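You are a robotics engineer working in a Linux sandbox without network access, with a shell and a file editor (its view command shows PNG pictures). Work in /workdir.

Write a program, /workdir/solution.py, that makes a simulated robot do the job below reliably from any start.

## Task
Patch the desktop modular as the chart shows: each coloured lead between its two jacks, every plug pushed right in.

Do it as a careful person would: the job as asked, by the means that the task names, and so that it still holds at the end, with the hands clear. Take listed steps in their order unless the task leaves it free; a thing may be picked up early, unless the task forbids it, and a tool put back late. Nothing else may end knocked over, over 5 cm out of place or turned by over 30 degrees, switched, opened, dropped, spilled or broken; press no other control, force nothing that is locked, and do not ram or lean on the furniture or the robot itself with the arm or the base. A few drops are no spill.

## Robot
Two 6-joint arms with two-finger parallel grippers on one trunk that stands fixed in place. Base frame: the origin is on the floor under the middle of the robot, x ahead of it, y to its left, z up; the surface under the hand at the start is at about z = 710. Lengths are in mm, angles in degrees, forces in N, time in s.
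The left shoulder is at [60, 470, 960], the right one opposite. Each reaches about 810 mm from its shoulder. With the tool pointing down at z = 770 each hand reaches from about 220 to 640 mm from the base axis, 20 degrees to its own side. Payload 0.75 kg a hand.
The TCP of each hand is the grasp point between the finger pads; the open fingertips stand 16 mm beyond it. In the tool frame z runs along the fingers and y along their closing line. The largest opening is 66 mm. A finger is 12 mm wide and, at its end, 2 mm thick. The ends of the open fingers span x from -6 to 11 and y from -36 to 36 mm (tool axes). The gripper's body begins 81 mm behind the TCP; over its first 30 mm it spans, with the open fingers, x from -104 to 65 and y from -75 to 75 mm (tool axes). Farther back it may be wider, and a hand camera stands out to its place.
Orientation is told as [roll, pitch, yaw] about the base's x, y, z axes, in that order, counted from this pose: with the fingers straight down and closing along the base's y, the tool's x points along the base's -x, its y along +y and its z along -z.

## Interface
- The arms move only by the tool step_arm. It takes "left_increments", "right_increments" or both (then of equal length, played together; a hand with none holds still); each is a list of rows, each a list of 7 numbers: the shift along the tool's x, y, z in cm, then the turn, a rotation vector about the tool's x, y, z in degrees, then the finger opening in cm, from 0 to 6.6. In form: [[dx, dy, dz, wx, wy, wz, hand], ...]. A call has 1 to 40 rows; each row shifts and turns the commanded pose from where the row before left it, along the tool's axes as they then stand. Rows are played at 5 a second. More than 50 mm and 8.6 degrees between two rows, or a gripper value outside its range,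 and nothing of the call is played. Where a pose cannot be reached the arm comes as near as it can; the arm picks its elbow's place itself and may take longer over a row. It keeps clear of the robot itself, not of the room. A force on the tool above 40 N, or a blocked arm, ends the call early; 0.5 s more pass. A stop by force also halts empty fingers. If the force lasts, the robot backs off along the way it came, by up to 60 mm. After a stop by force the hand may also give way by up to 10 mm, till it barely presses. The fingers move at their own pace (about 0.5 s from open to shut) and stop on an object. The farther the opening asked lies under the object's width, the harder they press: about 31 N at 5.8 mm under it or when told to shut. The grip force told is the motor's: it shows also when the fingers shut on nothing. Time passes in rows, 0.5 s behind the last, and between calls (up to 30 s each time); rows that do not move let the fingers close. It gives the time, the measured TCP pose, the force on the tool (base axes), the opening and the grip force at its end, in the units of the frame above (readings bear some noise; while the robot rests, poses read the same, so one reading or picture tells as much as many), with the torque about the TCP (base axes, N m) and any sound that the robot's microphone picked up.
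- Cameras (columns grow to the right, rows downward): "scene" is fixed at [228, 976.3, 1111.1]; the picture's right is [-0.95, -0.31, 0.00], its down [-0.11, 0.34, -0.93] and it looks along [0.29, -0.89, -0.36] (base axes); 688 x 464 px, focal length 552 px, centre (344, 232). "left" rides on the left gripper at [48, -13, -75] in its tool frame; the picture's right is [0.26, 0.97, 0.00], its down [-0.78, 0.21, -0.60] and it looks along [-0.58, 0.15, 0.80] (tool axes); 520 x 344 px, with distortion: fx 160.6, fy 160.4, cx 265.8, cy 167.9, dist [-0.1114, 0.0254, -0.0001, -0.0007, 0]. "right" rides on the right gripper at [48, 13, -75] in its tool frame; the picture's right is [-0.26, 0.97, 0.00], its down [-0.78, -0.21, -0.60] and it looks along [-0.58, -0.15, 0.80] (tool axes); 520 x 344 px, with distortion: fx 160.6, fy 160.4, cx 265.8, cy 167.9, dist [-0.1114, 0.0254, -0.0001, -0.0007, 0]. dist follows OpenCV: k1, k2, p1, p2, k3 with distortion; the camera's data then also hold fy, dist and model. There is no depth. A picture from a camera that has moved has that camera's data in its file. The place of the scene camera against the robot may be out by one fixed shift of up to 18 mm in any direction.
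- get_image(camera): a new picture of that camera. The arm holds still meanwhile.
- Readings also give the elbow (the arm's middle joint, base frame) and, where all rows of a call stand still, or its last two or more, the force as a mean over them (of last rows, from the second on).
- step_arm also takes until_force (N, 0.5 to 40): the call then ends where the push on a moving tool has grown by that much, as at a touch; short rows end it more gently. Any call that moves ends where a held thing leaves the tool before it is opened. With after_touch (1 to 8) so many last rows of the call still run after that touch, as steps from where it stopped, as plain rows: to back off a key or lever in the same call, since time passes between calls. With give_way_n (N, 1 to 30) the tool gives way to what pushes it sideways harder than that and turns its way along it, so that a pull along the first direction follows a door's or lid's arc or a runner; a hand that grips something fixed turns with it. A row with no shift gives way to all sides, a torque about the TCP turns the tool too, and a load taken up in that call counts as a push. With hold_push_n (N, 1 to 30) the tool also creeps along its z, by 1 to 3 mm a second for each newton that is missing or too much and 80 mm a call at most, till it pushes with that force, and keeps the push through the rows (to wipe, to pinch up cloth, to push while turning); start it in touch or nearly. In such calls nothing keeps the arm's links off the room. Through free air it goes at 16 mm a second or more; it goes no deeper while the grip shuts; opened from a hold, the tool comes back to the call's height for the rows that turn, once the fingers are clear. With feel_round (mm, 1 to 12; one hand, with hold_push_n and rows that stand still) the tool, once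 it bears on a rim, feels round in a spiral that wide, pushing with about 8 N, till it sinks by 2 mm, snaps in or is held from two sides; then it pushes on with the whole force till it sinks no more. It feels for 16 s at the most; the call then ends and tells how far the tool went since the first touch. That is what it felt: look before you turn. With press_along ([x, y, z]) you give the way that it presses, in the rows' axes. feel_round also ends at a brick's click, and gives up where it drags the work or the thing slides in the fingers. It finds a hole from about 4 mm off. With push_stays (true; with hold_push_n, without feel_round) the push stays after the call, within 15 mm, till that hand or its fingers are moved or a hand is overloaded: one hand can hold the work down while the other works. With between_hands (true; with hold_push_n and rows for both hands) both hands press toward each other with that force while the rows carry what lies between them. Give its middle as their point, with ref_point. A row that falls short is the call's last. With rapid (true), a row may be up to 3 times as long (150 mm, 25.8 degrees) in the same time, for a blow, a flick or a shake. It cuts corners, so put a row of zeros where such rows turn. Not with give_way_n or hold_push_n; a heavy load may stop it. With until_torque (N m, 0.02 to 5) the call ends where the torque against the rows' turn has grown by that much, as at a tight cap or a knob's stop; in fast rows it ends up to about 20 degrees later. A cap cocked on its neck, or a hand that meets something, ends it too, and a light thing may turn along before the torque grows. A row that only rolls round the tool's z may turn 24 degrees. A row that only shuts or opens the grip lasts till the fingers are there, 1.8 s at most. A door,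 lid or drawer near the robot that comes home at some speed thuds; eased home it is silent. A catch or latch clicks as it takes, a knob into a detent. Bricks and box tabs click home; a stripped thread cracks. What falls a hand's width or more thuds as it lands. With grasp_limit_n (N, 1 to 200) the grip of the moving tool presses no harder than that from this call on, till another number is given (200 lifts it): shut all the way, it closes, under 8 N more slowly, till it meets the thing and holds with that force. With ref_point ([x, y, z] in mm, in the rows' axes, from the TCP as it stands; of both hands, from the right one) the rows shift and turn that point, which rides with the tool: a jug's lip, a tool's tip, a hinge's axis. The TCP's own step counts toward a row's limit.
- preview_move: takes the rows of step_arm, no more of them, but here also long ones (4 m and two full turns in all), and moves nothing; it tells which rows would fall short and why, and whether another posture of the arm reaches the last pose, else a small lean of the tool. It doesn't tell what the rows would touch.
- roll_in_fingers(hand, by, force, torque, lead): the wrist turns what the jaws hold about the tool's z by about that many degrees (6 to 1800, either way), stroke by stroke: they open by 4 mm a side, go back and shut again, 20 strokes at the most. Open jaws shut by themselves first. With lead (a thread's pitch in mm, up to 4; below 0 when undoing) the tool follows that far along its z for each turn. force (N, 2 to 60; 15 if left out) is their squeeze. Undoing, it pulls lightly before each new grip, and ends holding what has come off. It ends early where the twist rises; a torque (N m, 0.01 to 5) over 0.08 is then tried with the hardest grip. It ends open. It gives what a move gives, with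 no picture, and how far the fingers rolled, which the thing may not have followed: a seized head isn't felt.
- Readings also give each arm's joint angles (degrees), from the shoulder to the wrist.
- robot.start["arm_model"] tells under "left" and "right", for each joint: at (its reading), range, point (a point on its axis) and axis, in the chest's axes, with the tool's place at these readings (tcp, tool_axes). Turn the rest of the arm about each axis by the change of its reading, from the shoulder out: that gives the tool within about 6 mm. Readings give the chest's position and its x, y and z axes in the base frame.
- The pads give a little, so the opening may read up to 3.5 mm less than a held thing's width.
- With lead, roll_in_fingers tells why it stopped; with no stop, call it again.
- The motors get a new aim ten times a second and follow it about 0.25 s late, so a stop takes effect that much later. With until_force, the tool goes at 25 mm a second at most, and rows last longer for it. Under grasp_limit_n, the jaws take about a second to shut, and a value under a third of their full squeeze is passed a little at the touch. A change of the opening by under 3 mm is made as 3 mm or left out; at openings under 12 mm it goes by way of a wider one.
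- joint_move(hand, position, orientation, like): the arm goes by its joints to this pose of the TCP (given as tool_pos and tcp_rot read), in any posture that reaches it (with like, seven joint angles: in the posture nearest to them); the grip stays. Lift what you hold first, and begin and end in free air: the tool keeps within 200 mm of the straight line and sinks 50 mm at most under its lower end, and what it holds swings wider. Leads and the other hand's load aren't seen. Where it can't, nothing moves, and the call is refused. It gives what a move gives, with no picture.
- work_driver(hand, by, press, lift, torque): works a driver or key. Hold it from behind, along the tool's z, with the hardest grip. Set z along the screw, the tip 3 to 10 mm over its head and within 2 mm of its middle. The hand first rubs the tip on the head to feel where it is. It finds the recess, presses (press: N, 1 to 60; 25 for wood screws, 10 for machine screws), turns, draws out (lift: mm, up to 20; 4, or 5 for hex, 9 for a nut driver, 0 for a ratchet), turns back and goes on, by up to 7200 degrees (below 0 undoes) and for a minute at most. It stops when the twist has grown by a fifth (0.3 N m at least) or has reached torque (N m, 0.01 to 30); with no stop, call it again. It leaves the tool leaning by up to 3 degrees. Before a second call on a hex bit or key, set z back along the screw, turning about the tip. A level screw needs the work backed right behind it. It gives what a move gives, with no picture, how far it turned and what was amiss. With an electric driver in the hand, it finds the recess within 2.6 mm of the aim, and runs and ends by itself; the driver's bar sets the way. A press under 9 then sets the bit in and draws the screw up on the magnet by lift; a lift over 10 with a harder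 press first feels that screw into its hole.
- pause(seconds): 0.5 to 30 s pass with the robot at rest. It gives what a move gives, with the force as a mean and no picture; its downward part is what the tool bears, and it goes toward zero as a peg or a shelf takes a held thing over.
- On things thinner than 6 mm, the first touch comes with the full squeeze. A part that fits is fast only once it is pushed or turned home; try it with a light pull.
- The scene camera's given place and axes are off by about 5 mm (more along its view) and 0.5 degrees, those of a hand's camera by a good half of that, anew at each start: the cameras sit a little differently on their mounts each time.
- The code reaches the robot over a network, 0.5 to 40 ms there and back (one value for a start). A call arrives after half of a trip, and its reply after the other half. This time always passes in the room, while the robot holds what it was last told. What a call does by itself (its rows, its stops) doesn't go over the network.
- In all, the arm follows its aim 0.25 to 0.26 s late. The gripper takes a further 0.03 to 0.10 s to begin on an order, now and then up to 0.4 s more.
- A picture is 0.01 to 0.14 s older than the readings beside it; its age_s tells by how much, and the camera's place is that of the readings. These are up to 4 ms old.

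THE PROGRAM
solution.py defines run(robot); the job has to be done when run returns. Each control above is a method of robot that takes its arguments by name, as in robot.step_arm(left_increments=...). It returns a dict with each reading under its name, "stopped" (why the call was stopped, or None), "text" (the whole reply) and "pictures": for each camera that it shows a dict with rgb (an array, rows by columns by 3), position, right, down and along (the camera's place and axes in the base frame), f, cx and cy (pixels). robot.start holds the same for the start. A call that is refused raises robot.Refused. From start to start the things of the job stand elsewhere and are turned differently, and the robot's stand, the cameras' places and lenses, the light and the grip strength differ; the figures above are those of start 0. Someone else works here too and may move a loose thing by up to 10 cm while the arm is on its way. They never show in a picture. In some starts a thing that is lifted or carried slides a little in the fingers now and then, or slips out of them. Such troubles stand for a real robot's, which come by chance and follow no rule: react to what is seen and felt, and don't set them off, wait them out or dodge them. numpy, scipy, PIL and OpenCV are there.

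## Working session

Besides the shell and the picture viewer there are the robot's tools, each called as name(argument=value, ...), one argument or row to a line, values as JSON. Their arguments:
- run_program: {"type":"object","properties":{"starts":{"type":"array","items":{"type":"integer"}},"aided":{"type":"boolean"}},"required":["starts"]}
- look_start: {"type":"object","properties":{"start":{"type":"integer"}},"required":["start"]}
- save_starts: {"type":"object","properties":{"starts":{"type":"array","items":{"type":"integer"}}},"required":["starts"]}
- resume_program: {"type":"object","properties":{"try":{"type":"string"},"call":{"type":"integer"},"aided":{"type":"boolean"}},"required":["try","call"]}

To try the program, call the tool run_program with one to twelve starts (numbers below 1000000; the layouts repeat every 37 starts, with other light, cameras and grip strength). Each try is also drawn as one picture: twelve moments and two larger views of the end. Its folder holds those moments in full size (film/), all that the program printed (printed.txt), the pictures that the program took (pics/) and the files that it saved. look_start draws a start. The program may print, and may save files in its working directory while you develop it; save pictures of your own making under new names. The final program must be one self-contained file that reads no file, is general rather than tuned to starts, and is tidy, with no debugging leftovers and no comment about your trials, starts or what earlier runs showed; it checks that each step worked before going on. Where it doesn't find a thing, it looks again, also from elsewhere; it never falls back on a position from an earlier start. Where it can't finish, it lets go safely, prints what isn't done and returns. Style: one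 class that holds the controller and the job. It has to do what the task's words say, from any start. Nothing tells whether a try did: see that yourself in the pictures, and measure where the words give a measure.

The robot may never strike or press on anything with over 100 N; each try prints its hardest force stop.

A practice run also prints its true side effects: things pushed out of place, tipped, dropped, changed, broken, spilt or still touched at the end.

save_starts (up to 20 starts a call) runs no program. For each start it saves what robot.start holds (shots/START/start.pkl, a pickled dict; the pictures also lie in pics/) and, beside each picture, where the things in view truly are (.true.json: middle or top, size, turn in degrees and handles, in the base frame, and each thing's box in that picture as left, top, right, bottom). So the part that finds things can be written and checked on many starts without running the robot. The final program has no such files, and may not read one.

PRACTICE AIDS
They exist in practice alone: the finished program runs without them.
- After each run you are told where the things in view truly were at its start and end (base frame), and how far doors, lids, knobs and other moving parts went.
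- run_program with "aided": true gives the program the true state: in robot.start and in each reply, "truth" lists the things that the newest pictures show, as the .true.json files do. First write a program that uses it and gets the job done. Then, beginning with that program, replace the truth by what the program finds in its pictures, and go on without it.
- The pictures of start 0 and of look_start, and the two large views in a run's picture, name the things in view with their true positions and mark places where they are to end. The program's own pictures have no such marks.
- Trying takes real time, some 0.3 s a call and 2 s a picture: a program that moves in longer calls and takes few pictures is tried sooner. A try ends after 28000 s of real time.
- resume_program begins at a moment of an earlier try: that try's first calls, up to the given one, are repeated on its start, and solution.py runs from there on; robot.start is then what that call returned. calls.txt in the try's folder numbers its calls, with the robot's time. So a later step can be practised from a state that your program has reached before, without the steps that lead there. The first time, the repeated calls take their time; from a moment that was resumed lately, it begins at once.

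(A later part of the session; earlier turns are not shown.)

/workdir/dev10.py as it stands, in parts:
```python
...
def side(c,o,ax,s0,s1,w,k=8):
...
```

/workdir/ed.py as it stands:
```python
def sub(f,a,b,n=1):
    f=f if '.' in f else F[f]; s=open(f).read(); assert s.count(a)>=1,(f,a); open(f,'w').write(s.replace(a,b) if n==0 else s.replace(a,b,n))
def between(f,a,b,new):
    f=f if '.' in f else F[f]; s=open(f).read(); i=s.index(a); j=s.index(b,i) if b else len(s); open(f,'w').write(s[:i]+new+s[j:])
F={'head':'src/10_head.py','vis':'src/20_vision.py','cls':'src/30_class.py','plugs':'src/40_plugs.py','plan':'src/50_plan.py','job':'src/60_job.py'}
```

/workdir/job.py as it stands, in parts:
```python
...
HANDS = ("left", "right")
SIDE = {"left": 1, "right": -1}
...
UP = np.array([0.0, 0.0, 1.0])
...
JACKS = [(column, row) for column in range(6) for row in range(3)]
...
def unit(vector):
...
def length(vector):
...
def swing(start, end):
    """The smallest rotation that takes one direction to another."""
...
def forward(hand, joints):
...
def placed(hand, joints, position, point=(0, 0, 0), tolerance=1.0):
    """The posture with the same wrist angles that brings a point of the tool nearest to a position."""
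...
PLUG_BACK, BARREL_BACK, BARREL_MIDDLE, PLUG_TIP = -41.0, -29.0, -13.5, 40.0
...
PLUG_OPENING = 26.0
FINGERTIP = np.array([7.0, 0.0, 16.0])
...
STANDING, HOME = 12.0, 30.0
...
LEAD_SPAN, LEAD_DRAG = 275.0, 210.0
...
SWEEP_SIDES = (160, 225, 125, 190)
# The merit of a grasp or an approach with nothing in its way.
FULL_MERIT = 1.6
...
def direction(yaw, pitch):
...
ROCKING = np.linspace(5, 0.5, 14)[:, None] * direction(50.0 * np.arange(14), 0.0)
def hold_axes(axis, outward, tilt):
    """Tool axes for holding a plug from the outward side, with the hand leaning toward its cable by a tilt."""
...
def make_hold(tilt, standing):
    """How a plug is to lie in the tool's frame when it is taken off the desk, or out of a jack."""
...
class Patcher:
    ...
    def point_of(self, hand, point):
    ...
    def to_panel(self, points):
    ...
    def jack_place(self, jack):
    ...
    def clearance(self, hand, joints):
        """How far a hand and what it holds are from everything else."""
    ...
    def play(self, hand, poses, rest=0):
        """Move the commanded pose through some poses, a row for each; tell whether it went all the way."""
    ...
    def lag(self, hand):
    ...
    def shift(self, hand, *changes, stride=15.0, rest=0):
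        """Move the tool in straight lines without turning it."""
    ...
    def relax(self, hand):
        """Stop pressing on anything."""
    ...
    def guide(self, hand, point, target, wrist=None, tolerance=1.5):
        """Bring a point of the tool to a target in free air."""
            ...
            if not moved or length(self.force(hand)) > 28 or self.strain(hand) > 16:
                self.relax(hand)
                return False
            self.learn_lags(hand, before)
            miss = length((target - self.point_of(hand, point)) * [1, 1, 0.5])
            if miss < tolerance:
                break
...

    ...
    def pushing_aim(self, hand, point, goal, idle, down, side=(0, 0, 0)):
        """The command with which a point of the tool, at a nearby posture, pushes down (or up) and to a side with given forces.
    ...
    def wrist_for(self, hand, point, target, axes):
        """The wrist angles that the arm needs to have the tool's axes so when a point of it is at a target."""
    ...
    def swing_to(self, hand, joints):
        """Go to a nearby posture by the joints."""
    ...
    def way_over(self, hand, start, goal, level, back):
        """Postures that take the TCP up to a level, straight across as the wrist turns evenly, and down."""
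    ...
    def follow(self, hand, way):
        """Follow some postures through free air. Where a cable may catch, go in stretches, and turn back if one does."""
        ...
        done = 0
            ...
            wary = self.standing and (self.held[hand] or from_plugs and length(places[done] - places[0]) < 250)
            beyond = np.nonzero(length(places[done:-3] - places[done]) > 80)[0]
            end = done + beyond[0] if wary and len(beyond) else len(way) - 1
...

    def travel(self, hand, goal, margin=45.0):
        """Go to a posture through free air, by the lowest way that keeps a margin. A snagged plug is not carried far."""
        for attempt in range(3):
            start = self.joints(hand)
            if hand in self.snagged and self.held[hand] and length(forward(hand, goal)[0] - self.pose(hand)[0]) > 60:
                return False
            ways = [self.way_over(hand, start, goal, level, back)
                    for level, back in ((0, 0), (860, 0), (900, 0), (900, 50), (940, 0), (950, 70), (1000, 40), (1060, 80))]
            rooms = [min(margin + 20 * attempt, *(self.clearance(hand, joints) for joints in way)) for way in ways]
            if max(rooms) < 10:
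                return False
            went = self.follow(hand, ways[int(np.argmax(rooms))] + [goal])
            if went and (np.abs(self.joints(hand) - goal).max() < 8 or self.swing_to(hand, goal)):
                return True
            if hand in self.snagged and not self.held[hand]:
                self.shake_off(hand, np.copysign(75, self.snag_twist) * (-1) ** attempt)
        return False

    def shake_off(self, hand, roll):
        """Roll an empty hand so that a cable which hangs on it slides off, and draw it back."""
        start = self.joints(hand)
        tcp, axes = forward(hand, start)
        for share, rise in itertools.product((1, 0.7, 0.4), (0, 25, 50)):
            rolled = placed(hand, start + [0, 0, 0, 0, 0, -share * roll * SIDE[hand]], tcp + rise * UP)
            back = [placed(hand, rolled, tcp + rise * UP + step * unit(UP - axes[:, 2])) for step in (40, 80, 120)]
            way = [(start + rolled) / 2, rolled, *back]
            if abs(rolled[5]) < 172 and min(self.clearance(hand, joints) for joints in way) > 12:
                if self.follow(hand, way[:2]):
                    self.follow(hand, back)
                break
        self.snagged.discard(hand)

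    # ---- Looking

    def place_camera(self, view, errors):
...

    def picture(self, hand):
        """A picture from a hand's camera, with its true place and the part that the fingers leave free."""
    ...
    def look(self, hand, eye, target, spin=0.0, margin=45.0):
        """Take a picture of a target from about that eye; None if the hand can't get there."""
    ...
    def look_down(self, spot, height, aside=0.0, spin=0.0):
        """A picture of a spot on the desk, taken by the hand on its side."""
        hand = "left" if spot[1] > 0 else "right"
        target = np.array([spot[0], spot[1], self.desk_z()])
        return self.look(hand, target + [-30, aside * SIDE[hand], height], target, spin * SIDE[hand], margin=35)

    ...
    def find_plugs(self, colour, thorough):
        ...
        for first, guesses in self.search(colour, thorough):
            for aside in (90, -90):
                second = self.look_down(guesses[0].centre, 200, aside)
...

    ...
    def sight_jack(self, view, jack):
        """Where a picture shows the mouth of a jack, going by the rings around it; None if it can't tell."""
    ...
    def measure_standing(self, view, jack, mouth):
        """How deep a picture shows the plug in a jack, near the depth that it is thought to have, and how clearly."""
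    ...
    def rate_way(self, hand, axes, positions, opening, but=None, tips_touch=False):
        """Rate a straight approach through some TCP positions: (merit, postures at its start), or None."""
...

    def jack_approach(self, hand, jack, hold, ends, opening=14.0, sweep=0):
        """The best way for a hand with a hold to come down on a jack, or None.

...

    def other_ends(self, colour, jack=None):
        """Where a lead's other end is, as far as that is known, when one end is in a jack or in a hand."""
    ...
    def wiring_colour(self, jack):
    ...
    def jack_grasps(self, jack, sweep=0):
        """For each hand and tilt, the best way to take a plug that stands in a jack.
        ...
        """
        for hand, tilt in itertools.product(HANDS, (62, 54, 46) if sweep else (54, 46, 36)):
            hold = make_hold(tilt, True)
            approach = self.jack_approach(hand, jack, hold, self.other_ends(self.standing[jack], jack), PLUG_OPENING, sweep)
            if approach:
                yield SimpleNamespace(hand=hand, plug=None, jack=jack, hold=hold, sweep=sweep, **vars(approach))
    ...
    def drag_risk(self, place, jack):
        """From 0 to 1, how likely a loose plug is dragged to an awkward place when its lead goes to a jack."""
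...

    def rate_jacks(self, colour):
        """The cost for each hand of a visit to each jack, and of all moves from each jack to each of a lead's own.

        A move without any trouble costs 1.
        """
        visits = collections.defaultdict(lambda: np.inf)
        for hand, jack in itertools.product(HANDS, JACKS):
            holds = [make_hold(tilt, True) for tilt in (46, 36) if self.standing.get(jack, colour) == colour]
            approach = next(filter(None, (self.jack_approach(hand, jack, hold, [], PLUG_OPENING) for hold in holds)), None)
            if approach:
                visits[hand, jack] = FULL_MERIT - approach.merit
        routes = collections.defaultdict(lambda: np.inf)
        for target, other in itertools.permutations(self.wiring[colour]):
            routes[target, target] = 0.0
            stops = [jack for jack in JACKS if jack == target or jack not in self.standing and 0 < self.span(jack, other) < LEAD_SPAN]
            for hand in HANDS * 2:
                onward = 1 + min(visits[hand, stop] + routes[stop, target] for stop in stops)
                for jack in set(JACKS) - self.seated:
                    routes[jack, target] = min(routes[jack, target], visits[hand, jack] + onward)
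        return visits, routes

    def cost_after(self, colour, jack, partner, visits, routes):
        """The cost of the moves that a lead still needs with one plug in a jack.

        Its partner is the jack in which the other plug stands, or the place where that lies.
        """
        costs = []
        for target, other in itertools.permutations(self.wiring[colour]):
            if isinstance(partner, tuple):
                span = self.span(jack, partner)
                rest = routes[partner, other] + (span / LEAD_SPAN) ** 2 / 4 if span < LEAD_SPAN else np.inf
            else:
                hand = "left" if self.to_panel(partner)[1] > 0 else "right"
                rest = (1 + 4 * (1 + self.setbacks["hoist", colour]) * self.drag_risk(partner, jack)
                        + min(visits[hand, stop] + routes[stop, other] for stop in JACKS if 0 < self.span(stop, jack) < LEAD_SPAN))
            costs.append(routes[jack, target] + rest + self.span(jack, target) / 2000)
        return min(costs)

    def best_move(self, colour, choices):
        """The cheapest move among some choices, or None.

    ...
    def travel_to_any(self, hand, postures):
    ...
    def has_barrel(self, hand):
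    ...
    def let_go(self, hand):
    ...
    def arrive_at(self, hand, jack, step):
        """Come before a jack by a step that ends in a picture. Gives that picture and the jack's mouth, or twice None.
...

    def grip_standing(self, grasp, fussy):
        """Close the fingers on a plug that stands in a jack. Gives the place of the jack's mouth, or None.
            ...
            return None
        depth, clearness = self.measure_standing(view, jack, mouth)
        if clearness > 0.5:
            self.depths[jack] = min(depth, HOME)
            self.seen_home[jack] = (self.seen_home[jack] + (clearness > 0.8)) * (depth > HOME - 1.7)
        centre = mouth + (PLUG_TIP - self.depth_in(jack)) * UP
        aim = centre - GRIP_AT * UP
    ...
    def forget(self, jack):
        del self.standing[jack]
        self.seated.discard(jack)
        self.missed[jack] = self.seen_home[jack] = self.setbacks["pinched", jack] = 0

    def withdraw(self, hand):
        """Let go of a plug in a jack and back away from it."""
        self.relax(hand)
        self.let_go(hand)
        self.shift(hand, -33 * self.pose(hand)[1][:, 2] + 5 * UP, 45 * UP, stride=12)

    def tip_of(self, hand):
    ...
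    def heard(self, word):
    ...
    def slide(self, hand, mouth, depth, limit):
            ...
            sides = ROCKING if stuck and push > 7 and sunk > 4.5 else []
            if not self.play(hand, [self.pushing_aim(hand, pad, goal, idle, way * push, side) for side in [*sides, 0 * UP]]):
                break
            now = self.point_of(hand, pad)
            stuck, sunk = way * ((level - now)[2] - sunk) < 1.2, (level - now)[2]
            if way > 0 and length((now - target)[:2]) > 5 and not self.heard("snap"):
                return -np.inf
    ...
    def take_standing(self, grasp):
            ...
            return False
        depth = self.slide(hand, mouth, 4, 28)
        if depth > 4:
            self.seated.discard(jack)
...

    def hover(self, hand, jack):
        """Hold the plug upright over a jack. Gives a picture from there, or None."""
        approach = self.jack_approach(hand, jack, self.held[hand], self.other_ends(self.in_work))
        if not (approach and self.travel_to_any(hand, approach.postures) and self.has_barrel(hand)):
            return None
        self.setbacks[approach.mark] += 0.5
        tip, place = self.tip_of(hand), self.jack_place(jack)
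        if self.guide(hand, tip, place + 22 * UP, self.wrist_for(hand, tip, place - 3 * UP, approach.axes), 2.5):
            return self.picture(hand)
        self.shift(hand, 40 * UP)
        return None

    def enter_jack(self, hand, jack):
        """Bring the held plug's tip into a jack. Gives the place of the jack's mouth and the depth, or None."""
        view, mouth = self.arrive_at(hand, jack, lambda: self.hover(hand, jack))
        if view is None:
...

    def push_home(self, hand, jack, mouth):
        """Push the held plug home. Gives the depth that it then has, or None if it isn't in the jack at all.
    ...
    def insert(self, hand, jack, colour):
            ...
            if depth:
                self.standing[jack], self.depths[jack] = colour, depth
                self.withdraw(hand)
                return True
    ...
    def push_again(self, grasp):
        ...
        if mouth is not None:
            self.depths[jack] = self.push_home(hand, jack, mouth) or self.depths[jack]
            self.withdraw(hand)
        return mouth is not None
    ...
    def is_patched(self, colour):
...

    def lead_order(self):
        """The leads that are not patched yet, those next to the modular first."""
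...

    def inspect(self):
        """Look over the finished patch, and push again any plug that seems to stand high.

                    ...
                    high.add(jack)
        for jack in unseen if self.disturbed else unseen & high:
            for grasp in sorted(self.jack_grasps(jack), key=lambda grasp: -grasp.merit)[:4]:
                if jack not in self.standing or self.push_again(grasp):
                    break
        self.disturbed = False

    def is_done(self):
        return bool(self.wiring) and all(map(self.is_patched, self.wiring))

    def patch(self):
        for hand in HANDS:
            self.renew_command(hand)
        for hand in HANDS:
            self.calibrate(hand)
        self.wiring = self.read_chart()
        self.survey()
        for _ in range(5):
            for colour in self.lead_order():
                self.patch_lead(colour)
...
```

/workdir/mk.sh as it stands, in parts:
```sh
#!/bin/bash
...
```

View /workdir/v.png

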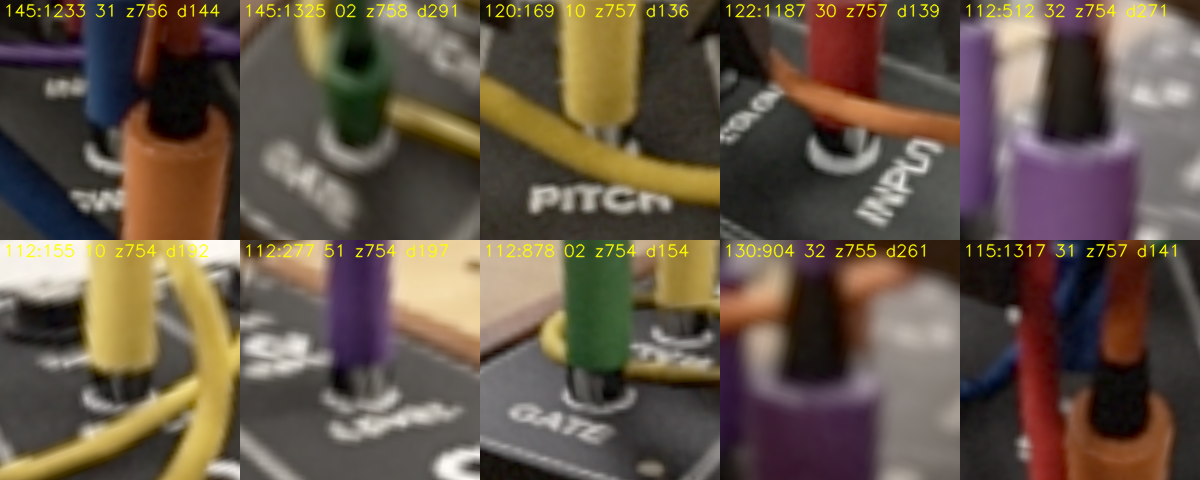

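```bash
cd /workdir && python3 - <<'EOF'
from ed import *
# ---- approaches by azimuth, hooking look-ahead
between('plan', '    def jack_approach(', '    def other_ends(', '''    def jack_approaches(self, hand, jack, hold, opening=14.0, sweep=0):
        """Yield the ways in which a hand with a hold can come down on a jack."""
        place, depth = self.jack_place(jack), HOME if self.wiring_colour(jack) else STANDING + 7
        favourite, leeway = (SWEEP_SIDES[(self.setbacks["push", jack] - 1) // 2 % 4], 90) if sweep else (180, 900)
        for azimuth in range(60, 301, 10):
            outward = direction(azimuth, 0.0)
            axes = hold_axes(-UP, outward, hold.values[0])
            axes = swing(axes @ hold.axis, -UP) @ axes
            tcp = place - axes @ (hold.centre + PLUG_TIP * hold.axis)
            positions = [tcp + rise * UP for rise in (60, 5, -depth - 4)]
            positions += [place - axes @ FINGERTIP + sweep * reach * outward for reach in (15, -23) if sweep]
            rating = self.rate_way(hand, axes, positions, opening, jack, tips_touch=bool(sweep))
            if rating:
                mark = hand, jack, azimuth // 30
                merit = rating[0] - abs(azimuth - favourite) / leeway - 0.4 * self.setbacks[mark] - 0.25 * self.setbacks[hand, jack]
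                yield SimpleNamespace(merit=merit, outward=outward, axes=axes, postures=rating[1], mark=mark)

    def hooking(self, approach, jack, end):
        """The cost of having the hand on that side of a jack where the lead's other end is, so that it may hook the cable."""
        arch = (end - self.jack_place(jack)) * [1, 1, 0]
        return min(max(approach.outward @ unit(arch) - 0.1, 0) / 0.7, 1) * min(length(arch) / 150, 1)

    def jack_approach(self, hand, jack, hold, ends, opening=14.0, sweep=0, wariness=1.0):
        """The best way for a hand with a hold to come down on a jack, or None."""
        approaches = list(self.jack_approaches(hand, jack, hold, opening, sweep))
        for approach, end in itertools.product(approaches, ends):
            approach.merit -= wariness * self.hooking(approach, jack, end)
        return max(approaches, key=lambda approach: approach.merit, default=None)

''')
sub('plan', '''        for hand, tilt in itertools.product(HANDS, (62, 54, 46) if sweep else (54, 46, 36)):
            hold = make_hold(tilt, True)
            approach = self.jack_approach(hand, jack, hold, self.other_ends(self.standing[jack], jack), PLUG_OPENING, sweep)
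''', '''        ends = self.other_ends(self.standing[jack], jack)
        for hand, tilt in itertools.product(HANDS, (62, 54, 46) if sweep else (54, 46, 36)):
            hold = make_hold(tilt, True)
            approach = self.jack_approach(hand, jack, hold, ends, PLUG_OPENING, sweep, wariness=0.5)
''')
between('plan', '    def rate_jacks(', '    def best_move(', '''    def rate_jacks(self, colour):
        """What it costs a hand to visit a jack while the lead's other end is in another, as a function of those three,
        and a table of what all moves cost from each jack to each of the lead's own. A move without any trouble costs 1.
        """
        ways = {}
        for hand, jack in itertools.product(HANDS, JACKS):
            holds = [make_hold(tilt, True) for tilt in (46, 36) if self.standing.get(jack, colour) == colour]
            ways[hand, jack] = next(filter(None, (list(self.jack_approaches(hand, jack, hold, PLUG_OPENING)) for hold in holds)), [])

        @functools.cache
        def visit(hand, jack, other):
            end = self.jack_place(other)
            return min((FULL_MERIT - way.merit + self.hooking(way, jack, end) for way in ways[hand, jack]), default=np.inf)

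        routes = collections.defaultdict(lambda: np.inf)
        for target, other in itertools.permutations(self.wiring[colour]):
            routes[target, target] = 0.0
            stops = [jack for jack in JACKS if jack == target or jack not in self.standing and 0 < self.span(jack, other) < LEAD_SPAN]
            for hand in HANDS * 2:
                onward = 1 + min(visit(hand, stop, other) + routes[stop, target] for stop in stops)
                for jack in set(JACKS) - self.seated:
                    routes[jack, target] = min(routes[jack, target], visit(hand, jack, other) + onward)
        return visit, routes

    def cost_after(self, colour, jack, partner, visit, routes):
        """The cost of the moves that a lead still needs with one plug in a jack.

        Its partner is the jack in which the other plug stands, or the place where that lies.
        """
        costs = []
        for target, other in itertools.permutations(self.wiring[colour]):
            if isinstance(partner, tuple):
                span = self.span(jack, partner)
                rest = routes[partner, other] + (span / LEAD_SPAN) ** 2 / 4 if span < LEAD_SPAN else np.inf
            else:
                hand = "left" if self.to_panel(partner)[1] > 0 else "right"
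                stops = [stop for stop in JACKS if 0 < self.span(stop, jack) < LEAD_SPAN]
                rest = (1 + 4 * (1 + self.setbacks["hoist", colour]) * self.drag_risk(partner, jack)
                        + min(visit(hand, stop, jack) + routes[stop, other] for stop in stops))
            costs.append(routes[jack, target] + rest + self.span(jack, target) / 2000)
        return min(costs)

''')
# ---- lead order
between('job', '    def lead_order(', '    def inspect(', '''    def hindrance(self, first, second):
        """How much one lead, once patched, is in the way of patching another.

        The hands come from the front, and a plug waits best in the front corner on its lead's side.
        """
        places = self.last_seen.get(second, [])[:1]
        corners = [(0 if self.to_panel(place)[1] > 0 else 5, 2) for place in places]
        return sum(1.5 * (jack in corners) + sum(abs(jack[0] - column) < 2 and jack[1] > row for column, row in self.wiring[second])
                   for jack in self.wiring[first])

    def lead_order(self):
        """The leads that are not patched yet, in the order in which they hinder each other least."""
        return min(itertools.permutations(colour for colour in self.wiring if not self.is_patched(colour)),
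                   key=lambda order: sum(self.hindrance(*pair) for pair in itertools.combinations(order, 2)))

''')
# ---- slide
sub('job', '''            if not self.play(hand, [self.pushing_aim(hand, pad, goal, idle, way * push, side) for side in [*sides, 0 * UP]]):
                break
            now = self.point_of(hand, pad)
            stuck, sunk = way * ((level - now)[2] - sunk) < 1.2, (level - now)[2]
''', '''            went = self.play(hand, [self.pushing_aim(hand, pad, goal, idle, way * push, side) for side in [*sides, 0 * UP]])
            now = self.point_of(hand, pad)
            stuck, sunk = way * ((level - now)[2] - sunk) < 1.2, (level - now)[2]
            if not went:
                break
''')
sub('job', '''        depth = self.slide(hand, mouth, 4, 28)
''', '''        depth = self.slide(hand, mouth, 4, min(18 + 3 * self.setbacks["pull", jack], 26))
        if 4 < depth < 10:
            self.relax(hand)
            depth = self.slide(hand, mouth, 4, 26)
''')
sub('job', '''            self.seated.discard(jack)
            self.depths[jack] = (self.depths[jack] + depth) / 2
''', '''            self.setbacks["pull", jack] += 1
            self.depths[jack] = (self.depths[jack] + depth) / 2
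''')
# ---- depth notes, check after the snap
sub('job', '''    def grip_standing(self, grasp, fussy):''', '''    def note_depth(self, view, jack, mouth):
        """Keep what a near picture shows of the plug in a jack, and tell how clearly it shows it."""
        depth, clearness = self.measure_standing(view, jack, mouth)
        if clearness > 0.5:
            self.depths[jack] = min(depth, HOME)
            self.seen_home[jack] = (self.seen_home[jack] + (clearness > 0.8)) * (depth > HOME - 1.7)
        if jack in self.seated and clearness > CLEAR and depth < HOME - 2.7:
            self.seated.remove(jack)
            self.setbacks["push", jack] += 1
        return clearness

    def grip_standing(self, grasp, fussy):''')
sub('job', '''        depth, clearness = self.measure_standing(view, jack, mouth)
        if clearness > 0.5:
            self.depths[jack] = min(depth, HOME)
            self.seen_home[jack] = (self.seen_home[jack] + (clearness > 0.8)) * (depth > HOME - 1.7)
        centre = mouth''', '''        clearness = self.note_depth(view, jack, mouth)
        centre = mouth''')
sub('job', '''    def withdraw(self, hand):
        """Let go of a plug in a jack and back away from it."""
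        self.relax(hand)
        self.let_go(hand)
''', '''    def withdraw(self, hand, jack=None):
        """Let go of a plug in a jack and back away from it. One that has snapped home is looked at, as it may spring back."""
        self.relax(hand)
        self.let_go(hand)
        view = jack in self.seated and self.picture(hand)
        mouth = self.sight_jack(view, jack) if view else None
        if mouth is not None:
            self.note_depth(view, jack, mouth)
''')
sub('job', '''                self.standing[jack], self.depths[jack] = colour, depth
                self.withdraw(hand)''', '''                self.standing[jack], self.depths[jack] = colour, depth
                self.withdraw(hand, jack)''')
sub('job', '''            self.depths[jack] = self.push_home(hand, jack, mouth) or self.depths[jack]
            self.withdraw(hand)''', '''            self.depths[jack] = self.push_home(hand, jack, mouth) or self.depths[jack]
            self.withdraw(hand, jack)''')
sub('job', '''        self.relax(hand)
        depth = (mouth - self.point_of(hand, self.tip_of(hand)))[2]
''', '''        self.relax(hand)
        if self.heard("snap"):
            self.bear_down(hand)
        depth = (mouth - self.point_of(hand, self.tip_of(hand)))[2]
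''')
sub('job', '''    def push_home(self, hand, jack, mouth):''', '''    def bear_down(self, hand):
        """Press the held plug firmly and rock it, to squeeze out a cable that its collar's rim has caught."""
        pad, joints, idle = self.held[hand].pad, self.joints(hand), self.lag(hand)
        loads = [(6, 0 * UP), (12, 0 * UP), *((18, side) for side in ROCKING), (9, 0 * UP)]
        self.play(hand, [self.pushing_aim(hand, pad, joints, idle, *load) for load in loads])
        self.relax(hand)

    def push_home(self, hand, jack, mouth):''')
between('job', '''        for jack in unseen if self.disturbed else unseen & high:''', '''    def is_done(''', '''        for jack in unseen if self.disturbed else unseen & high:
            self.check_closely(jack)
        self.disturbed = False

    def check_closely(self, jack):
        """Look at a seated plug from near. If no picture tells whether it is home, take hold of it and push it."""
        grasps = sorted(self.jack_grasps(jack), key=lambda grasp: -grasp.merit)
        for grasp in grasps[:3]:
            view, mouth = self.arrive_at(grasp.hand, jack, functools.partial(self.face_standing, grasp))
            if view:
                self.shift(grasp.hand, 55 * UP)
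                if self.note_depth(view, jack, mouth) > CLEAR:
                    return
        for grasp in grasps[:4]:
            if jack not in self.seated or self.push_again(grasp):
                return

''')
sub('job', '''        """Look over the finished patch, and push again any plug that seems to stand high.''', '''        """Look over the finished patch, and check any plug that seems to stand high.''')
sub('vis', '''# The merit of a grasp''', '''# How clearly a picture has to show a plug in a jack for its depth to be trusted.
CLEAR = 0.65
# The merit of a grasp''')
# ---- snags
sub('cls', '''            beyond = np.nonzero(length(places[done:-3] - places[done]) > 80)[0]''', '''            beyond = np.nonzero(length(places[done:-3] - places[done]) > (20 if hand in self.snagged else 70))[0]''')
between('cls', '    def travel(self, hand, goal', '    # ---- Looking', '''    def travel(self, hand, goal, margin=45.0):
        """Go to a posture through free air, by the lowest way that keeps a margin. A snagged plug is not carried off."""
        for attempt in range(4):
            start = self.joints(hand)
            if hand in self.snagged and self.held[hand]:
                return False
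            ways = [self.way_over(hand, start, goal, level, back)
                    for level, back in ((0, 0), (860, 0), (900, 0), (900, 50), (940, 0), (950, 70), (1000, 40), (1060, 80))]
            rooms = [min(margin + 20 * attempt, *(self.clearance(hand, joints) for joints in way)) for way in ways]
            if max(rooms) < 10:
                return False
            went = self.follow(hand, ways[int(np.argmax(rooms))] + [goal])
            if went and (np.abs(self.joints(hand) - goal).max() < 8 or self.swing_to(hand, goal)):
                self.snagged.discard(hand)
                return True
            if hand in self.snagged and not self.held[hand]:
                self.shake_off(hand, np.copysign(75, self.snag_twist) * (1, -1, 0, -1)[attempt])
        return False

    def shake_off(self, hand, roll):
        """Roll an empty hand so that a cable which hangs on it slides off, and draw it back."""
        start = self.joints(hand)
        tcp, axes = forward(hand, start)
        away = unit(UP * bool(roll) - axes[:, 2])
        for share, rise in itertools.product((1, 0.7, 0.4), (0, 25, 50)):
            rolled = placed(hand, start + [0, 0, 0, 0, 0, -share * roll * SIDE[hand]], tcp + rise * UP)
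            back = [placed(hand, rolled, tcp + rise * UP + step * away) for step in (40, 80, 120)]
            way = [(start + rolled) / 2, rolled, *back]
            if abs(rolled[5]) < 172 and min(self.clearance(hand, joints) for joints in way) > 12:
                if self.follow(hand, way[:2]):
                    self.follow(hand, back)
                break

''')
between('job', '    def hover(self, hand, jack):', '    def enter_jack(', '''    def hover(self, hand, jack):
        """Hold the plug upright over a jack; a snagged one only if it is there already. Gives a picture from there, or None."""
        tip, place, wrist = self.tip_of(hand), self.jack_place(jack), None
        if hand not in self.snagged or length(self.point_of(hand, tip) - place) > 90:
            approach = self.jack_approach(hand, jack, self.held[hand], self.other_ends(self.in_work))
            if not (approach and self.travel_to_any(hand, approach.postures) and self.has_barrel(hand)):
                return None
            self.setbacks[approach.mark] += 0.5
            wrist = self.wrist_for(hand, tip, place - 3 * UP, approach.axes)
        if self.guide(hand, tip, place + 22 * UP, wrist, 2.5):
            return self.picture(hand)
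        self.shift(hand, 40 * UP)
        return None

''')
# ---- looks stay over the desk
sub('plugs', '''        return self.look(hand, target + [-30, aside * SIDE[hand], height], target, spin * SIDE[hand], margin=35)''',
'''        eye = np.clip(target + [-30, aside * SIDE[hand], height], [0, -560, 0], [700, 560, 2000])
        return self.look(hand, eye, target, spin * SIDE[hand], margin=35)''')
sub('plugs', '''        """A picture of a spot on the desk, taken by the hand on its side."""''', '''        """A picture of a spot on the desk, taken by the hand on its side, which keeps well within the desk's edges."""''')
sub('plugs', '''            for aside in (90, -90):''', '''            for aside in (90, -90) if abs(guesses[0].centre[1]) < 450 else (-90, -150):''')
EOF
./mk.sh && python3 --version && time python3 t_ord.py ab YRBOGP -v
```

```text
Python 3.13.15
a Y lH>01@180(1.6) l>10@200(1.4) p01l180(1.6) p10l190(1.4) | R rH>50@180(1.6) r>30@190(1.5) r>12@210(1.3) p30r260(1.5) p12l180(1.6) | B lH>02@180(1.6) l>22@180(1.6) l>31@180(0.8) p22l180(1.6) p31r200(1.5) | O lH>02@180(1.6) l>32@170(1.4) l>42@150(1.2) r>50@250(1.5) p32r180(1.6) p50r250(1.5) | G rH>52@180(1.6) r>42@180(1.6) r>40@270(0.6) l>02@180(1.6) p40r190(1.5) p02l180(1.6) | P rH>51@180(1.6) r>42@180(1.6) p51r250(1.4) p42r180(1.6)
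b Y lH>01@180(1.6) l>10@180(0.9) p01l180(1.6) p10r200(1.5) | R rH>51@180(1.6) r>30@160(1.6) r>12@180(1.6) p30r250(1.5) p12r180(1.6) | B lH>02@180(1.6) l>22@160(1.2) r>31@250(1.5) p22r180(1.6) p31r200(1.5) | O lH>02@180(1.6) l>32@150(0.2) r>50@230(1.5) p32r180(1.6) p50r230(1.5) | G rH>51@180(1.6) r>40@170(1.0) r>02@200(1.5) p40r200(1.4) p02l180(1.6) | P rH>51@180(1.6) r>42@210(1.6) p51r220(1.5) p42r180(1.6)
YRBOGP [24.5 22.7] mean [2.9 3.7 4.2 5.1 5.  2.5] 23.6
real	0m57.207s
user	0m57.080s
sys	0m0.047s
```

```bash
cd /workdir && ls && cat mk.sh dev_cfg.py && wc -l src/*.py
```

```text
a.txt
b.txt
base.py
cal_006_start10.pkl
cal_006_start47.pkl
cam.py
common.py
dev10.py
dev_all.py
dev_cfg.py
dev_h1.py
dev_hoist.py
dev_many.py
dev_push.py
dev_state.py
dev_survey.py
dev_wrap.py
dev_x.py
dl.py
e10.py
e11.py
e11b.py
e11c.py
ed.py
exp1.py
exp2.py
exp3.py
exp4.py
exp5.py
exp6.py
hole.pkl
job.py
kin.py
kin_.py
lg.py
lg.sh
lg2.sh
lg3.py
mk.sh
mkres.py
montage.py
pics
pnp.pkl
rings.py
runs
shots
solution.py
src
src_ctx10
src_ctx11
src_ctx3
src_ctx4
src_ctx5
src_ctx6
src_ctx7
src_ctx9
start0
t_a.py
t_bad.py
t_cab.py
t_cal.py
t_cal2.py
t_cal3.py
t_calls.py
t_ch.py
t_ch2.py
t_ch3.py
t_chart.py
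t_col.py
t_cross.py
t_cue.py
t_det.py
t_dim.py
t_ent.py
t_f.py
t_fric.py
t_fric2.py
t_fric3.py
t_fric4.py
t_fric5.py
t_fric6.py
t_h2.py
t_hold.py
t_hold2.py
t_hole.py
t_hov.py
t_hov2.py
t_k.py
t_k2.py
t_k3.py
t_k4.py
t_lag.py
t_land.py
t_lev.py
t_many.py
t_map.py
t_model.py
t_or.py
t_ord.py
t_plan.py
t_pnp.py
t_pnp2.py
t_po.py
t_push.py
t_recal.py
t_reg.py
t_reg2.py
t_rep.py
t_roll.py
t_seen.py
t_show.py
t_st.py
t_stiff.py
t_sw.py
t_tau.py
t_teth.py
t_time.py
t_tr.py
t_v.py
t_w.py
t_worst.py
t_z.py
v
v.png
#!/bin/bash
cd /workdir; cat src/*.py > job.py
if [ -n "$1" ]; then cat job.py dev_wrap.py "$@" > solution.py; else cp job.py solution.py; fi
python3 -c "import solution"
LIMIT = 6000; FINALE = True; MOVES = 60; HOIST_COST = -5
   313 src/10_head.py
   183 src/20_vision.py
   566 src/30_class.py
   205 src/40_plugs.py
   291 src/50_plan.py
   571 src/60_job.py
  2129 total
```

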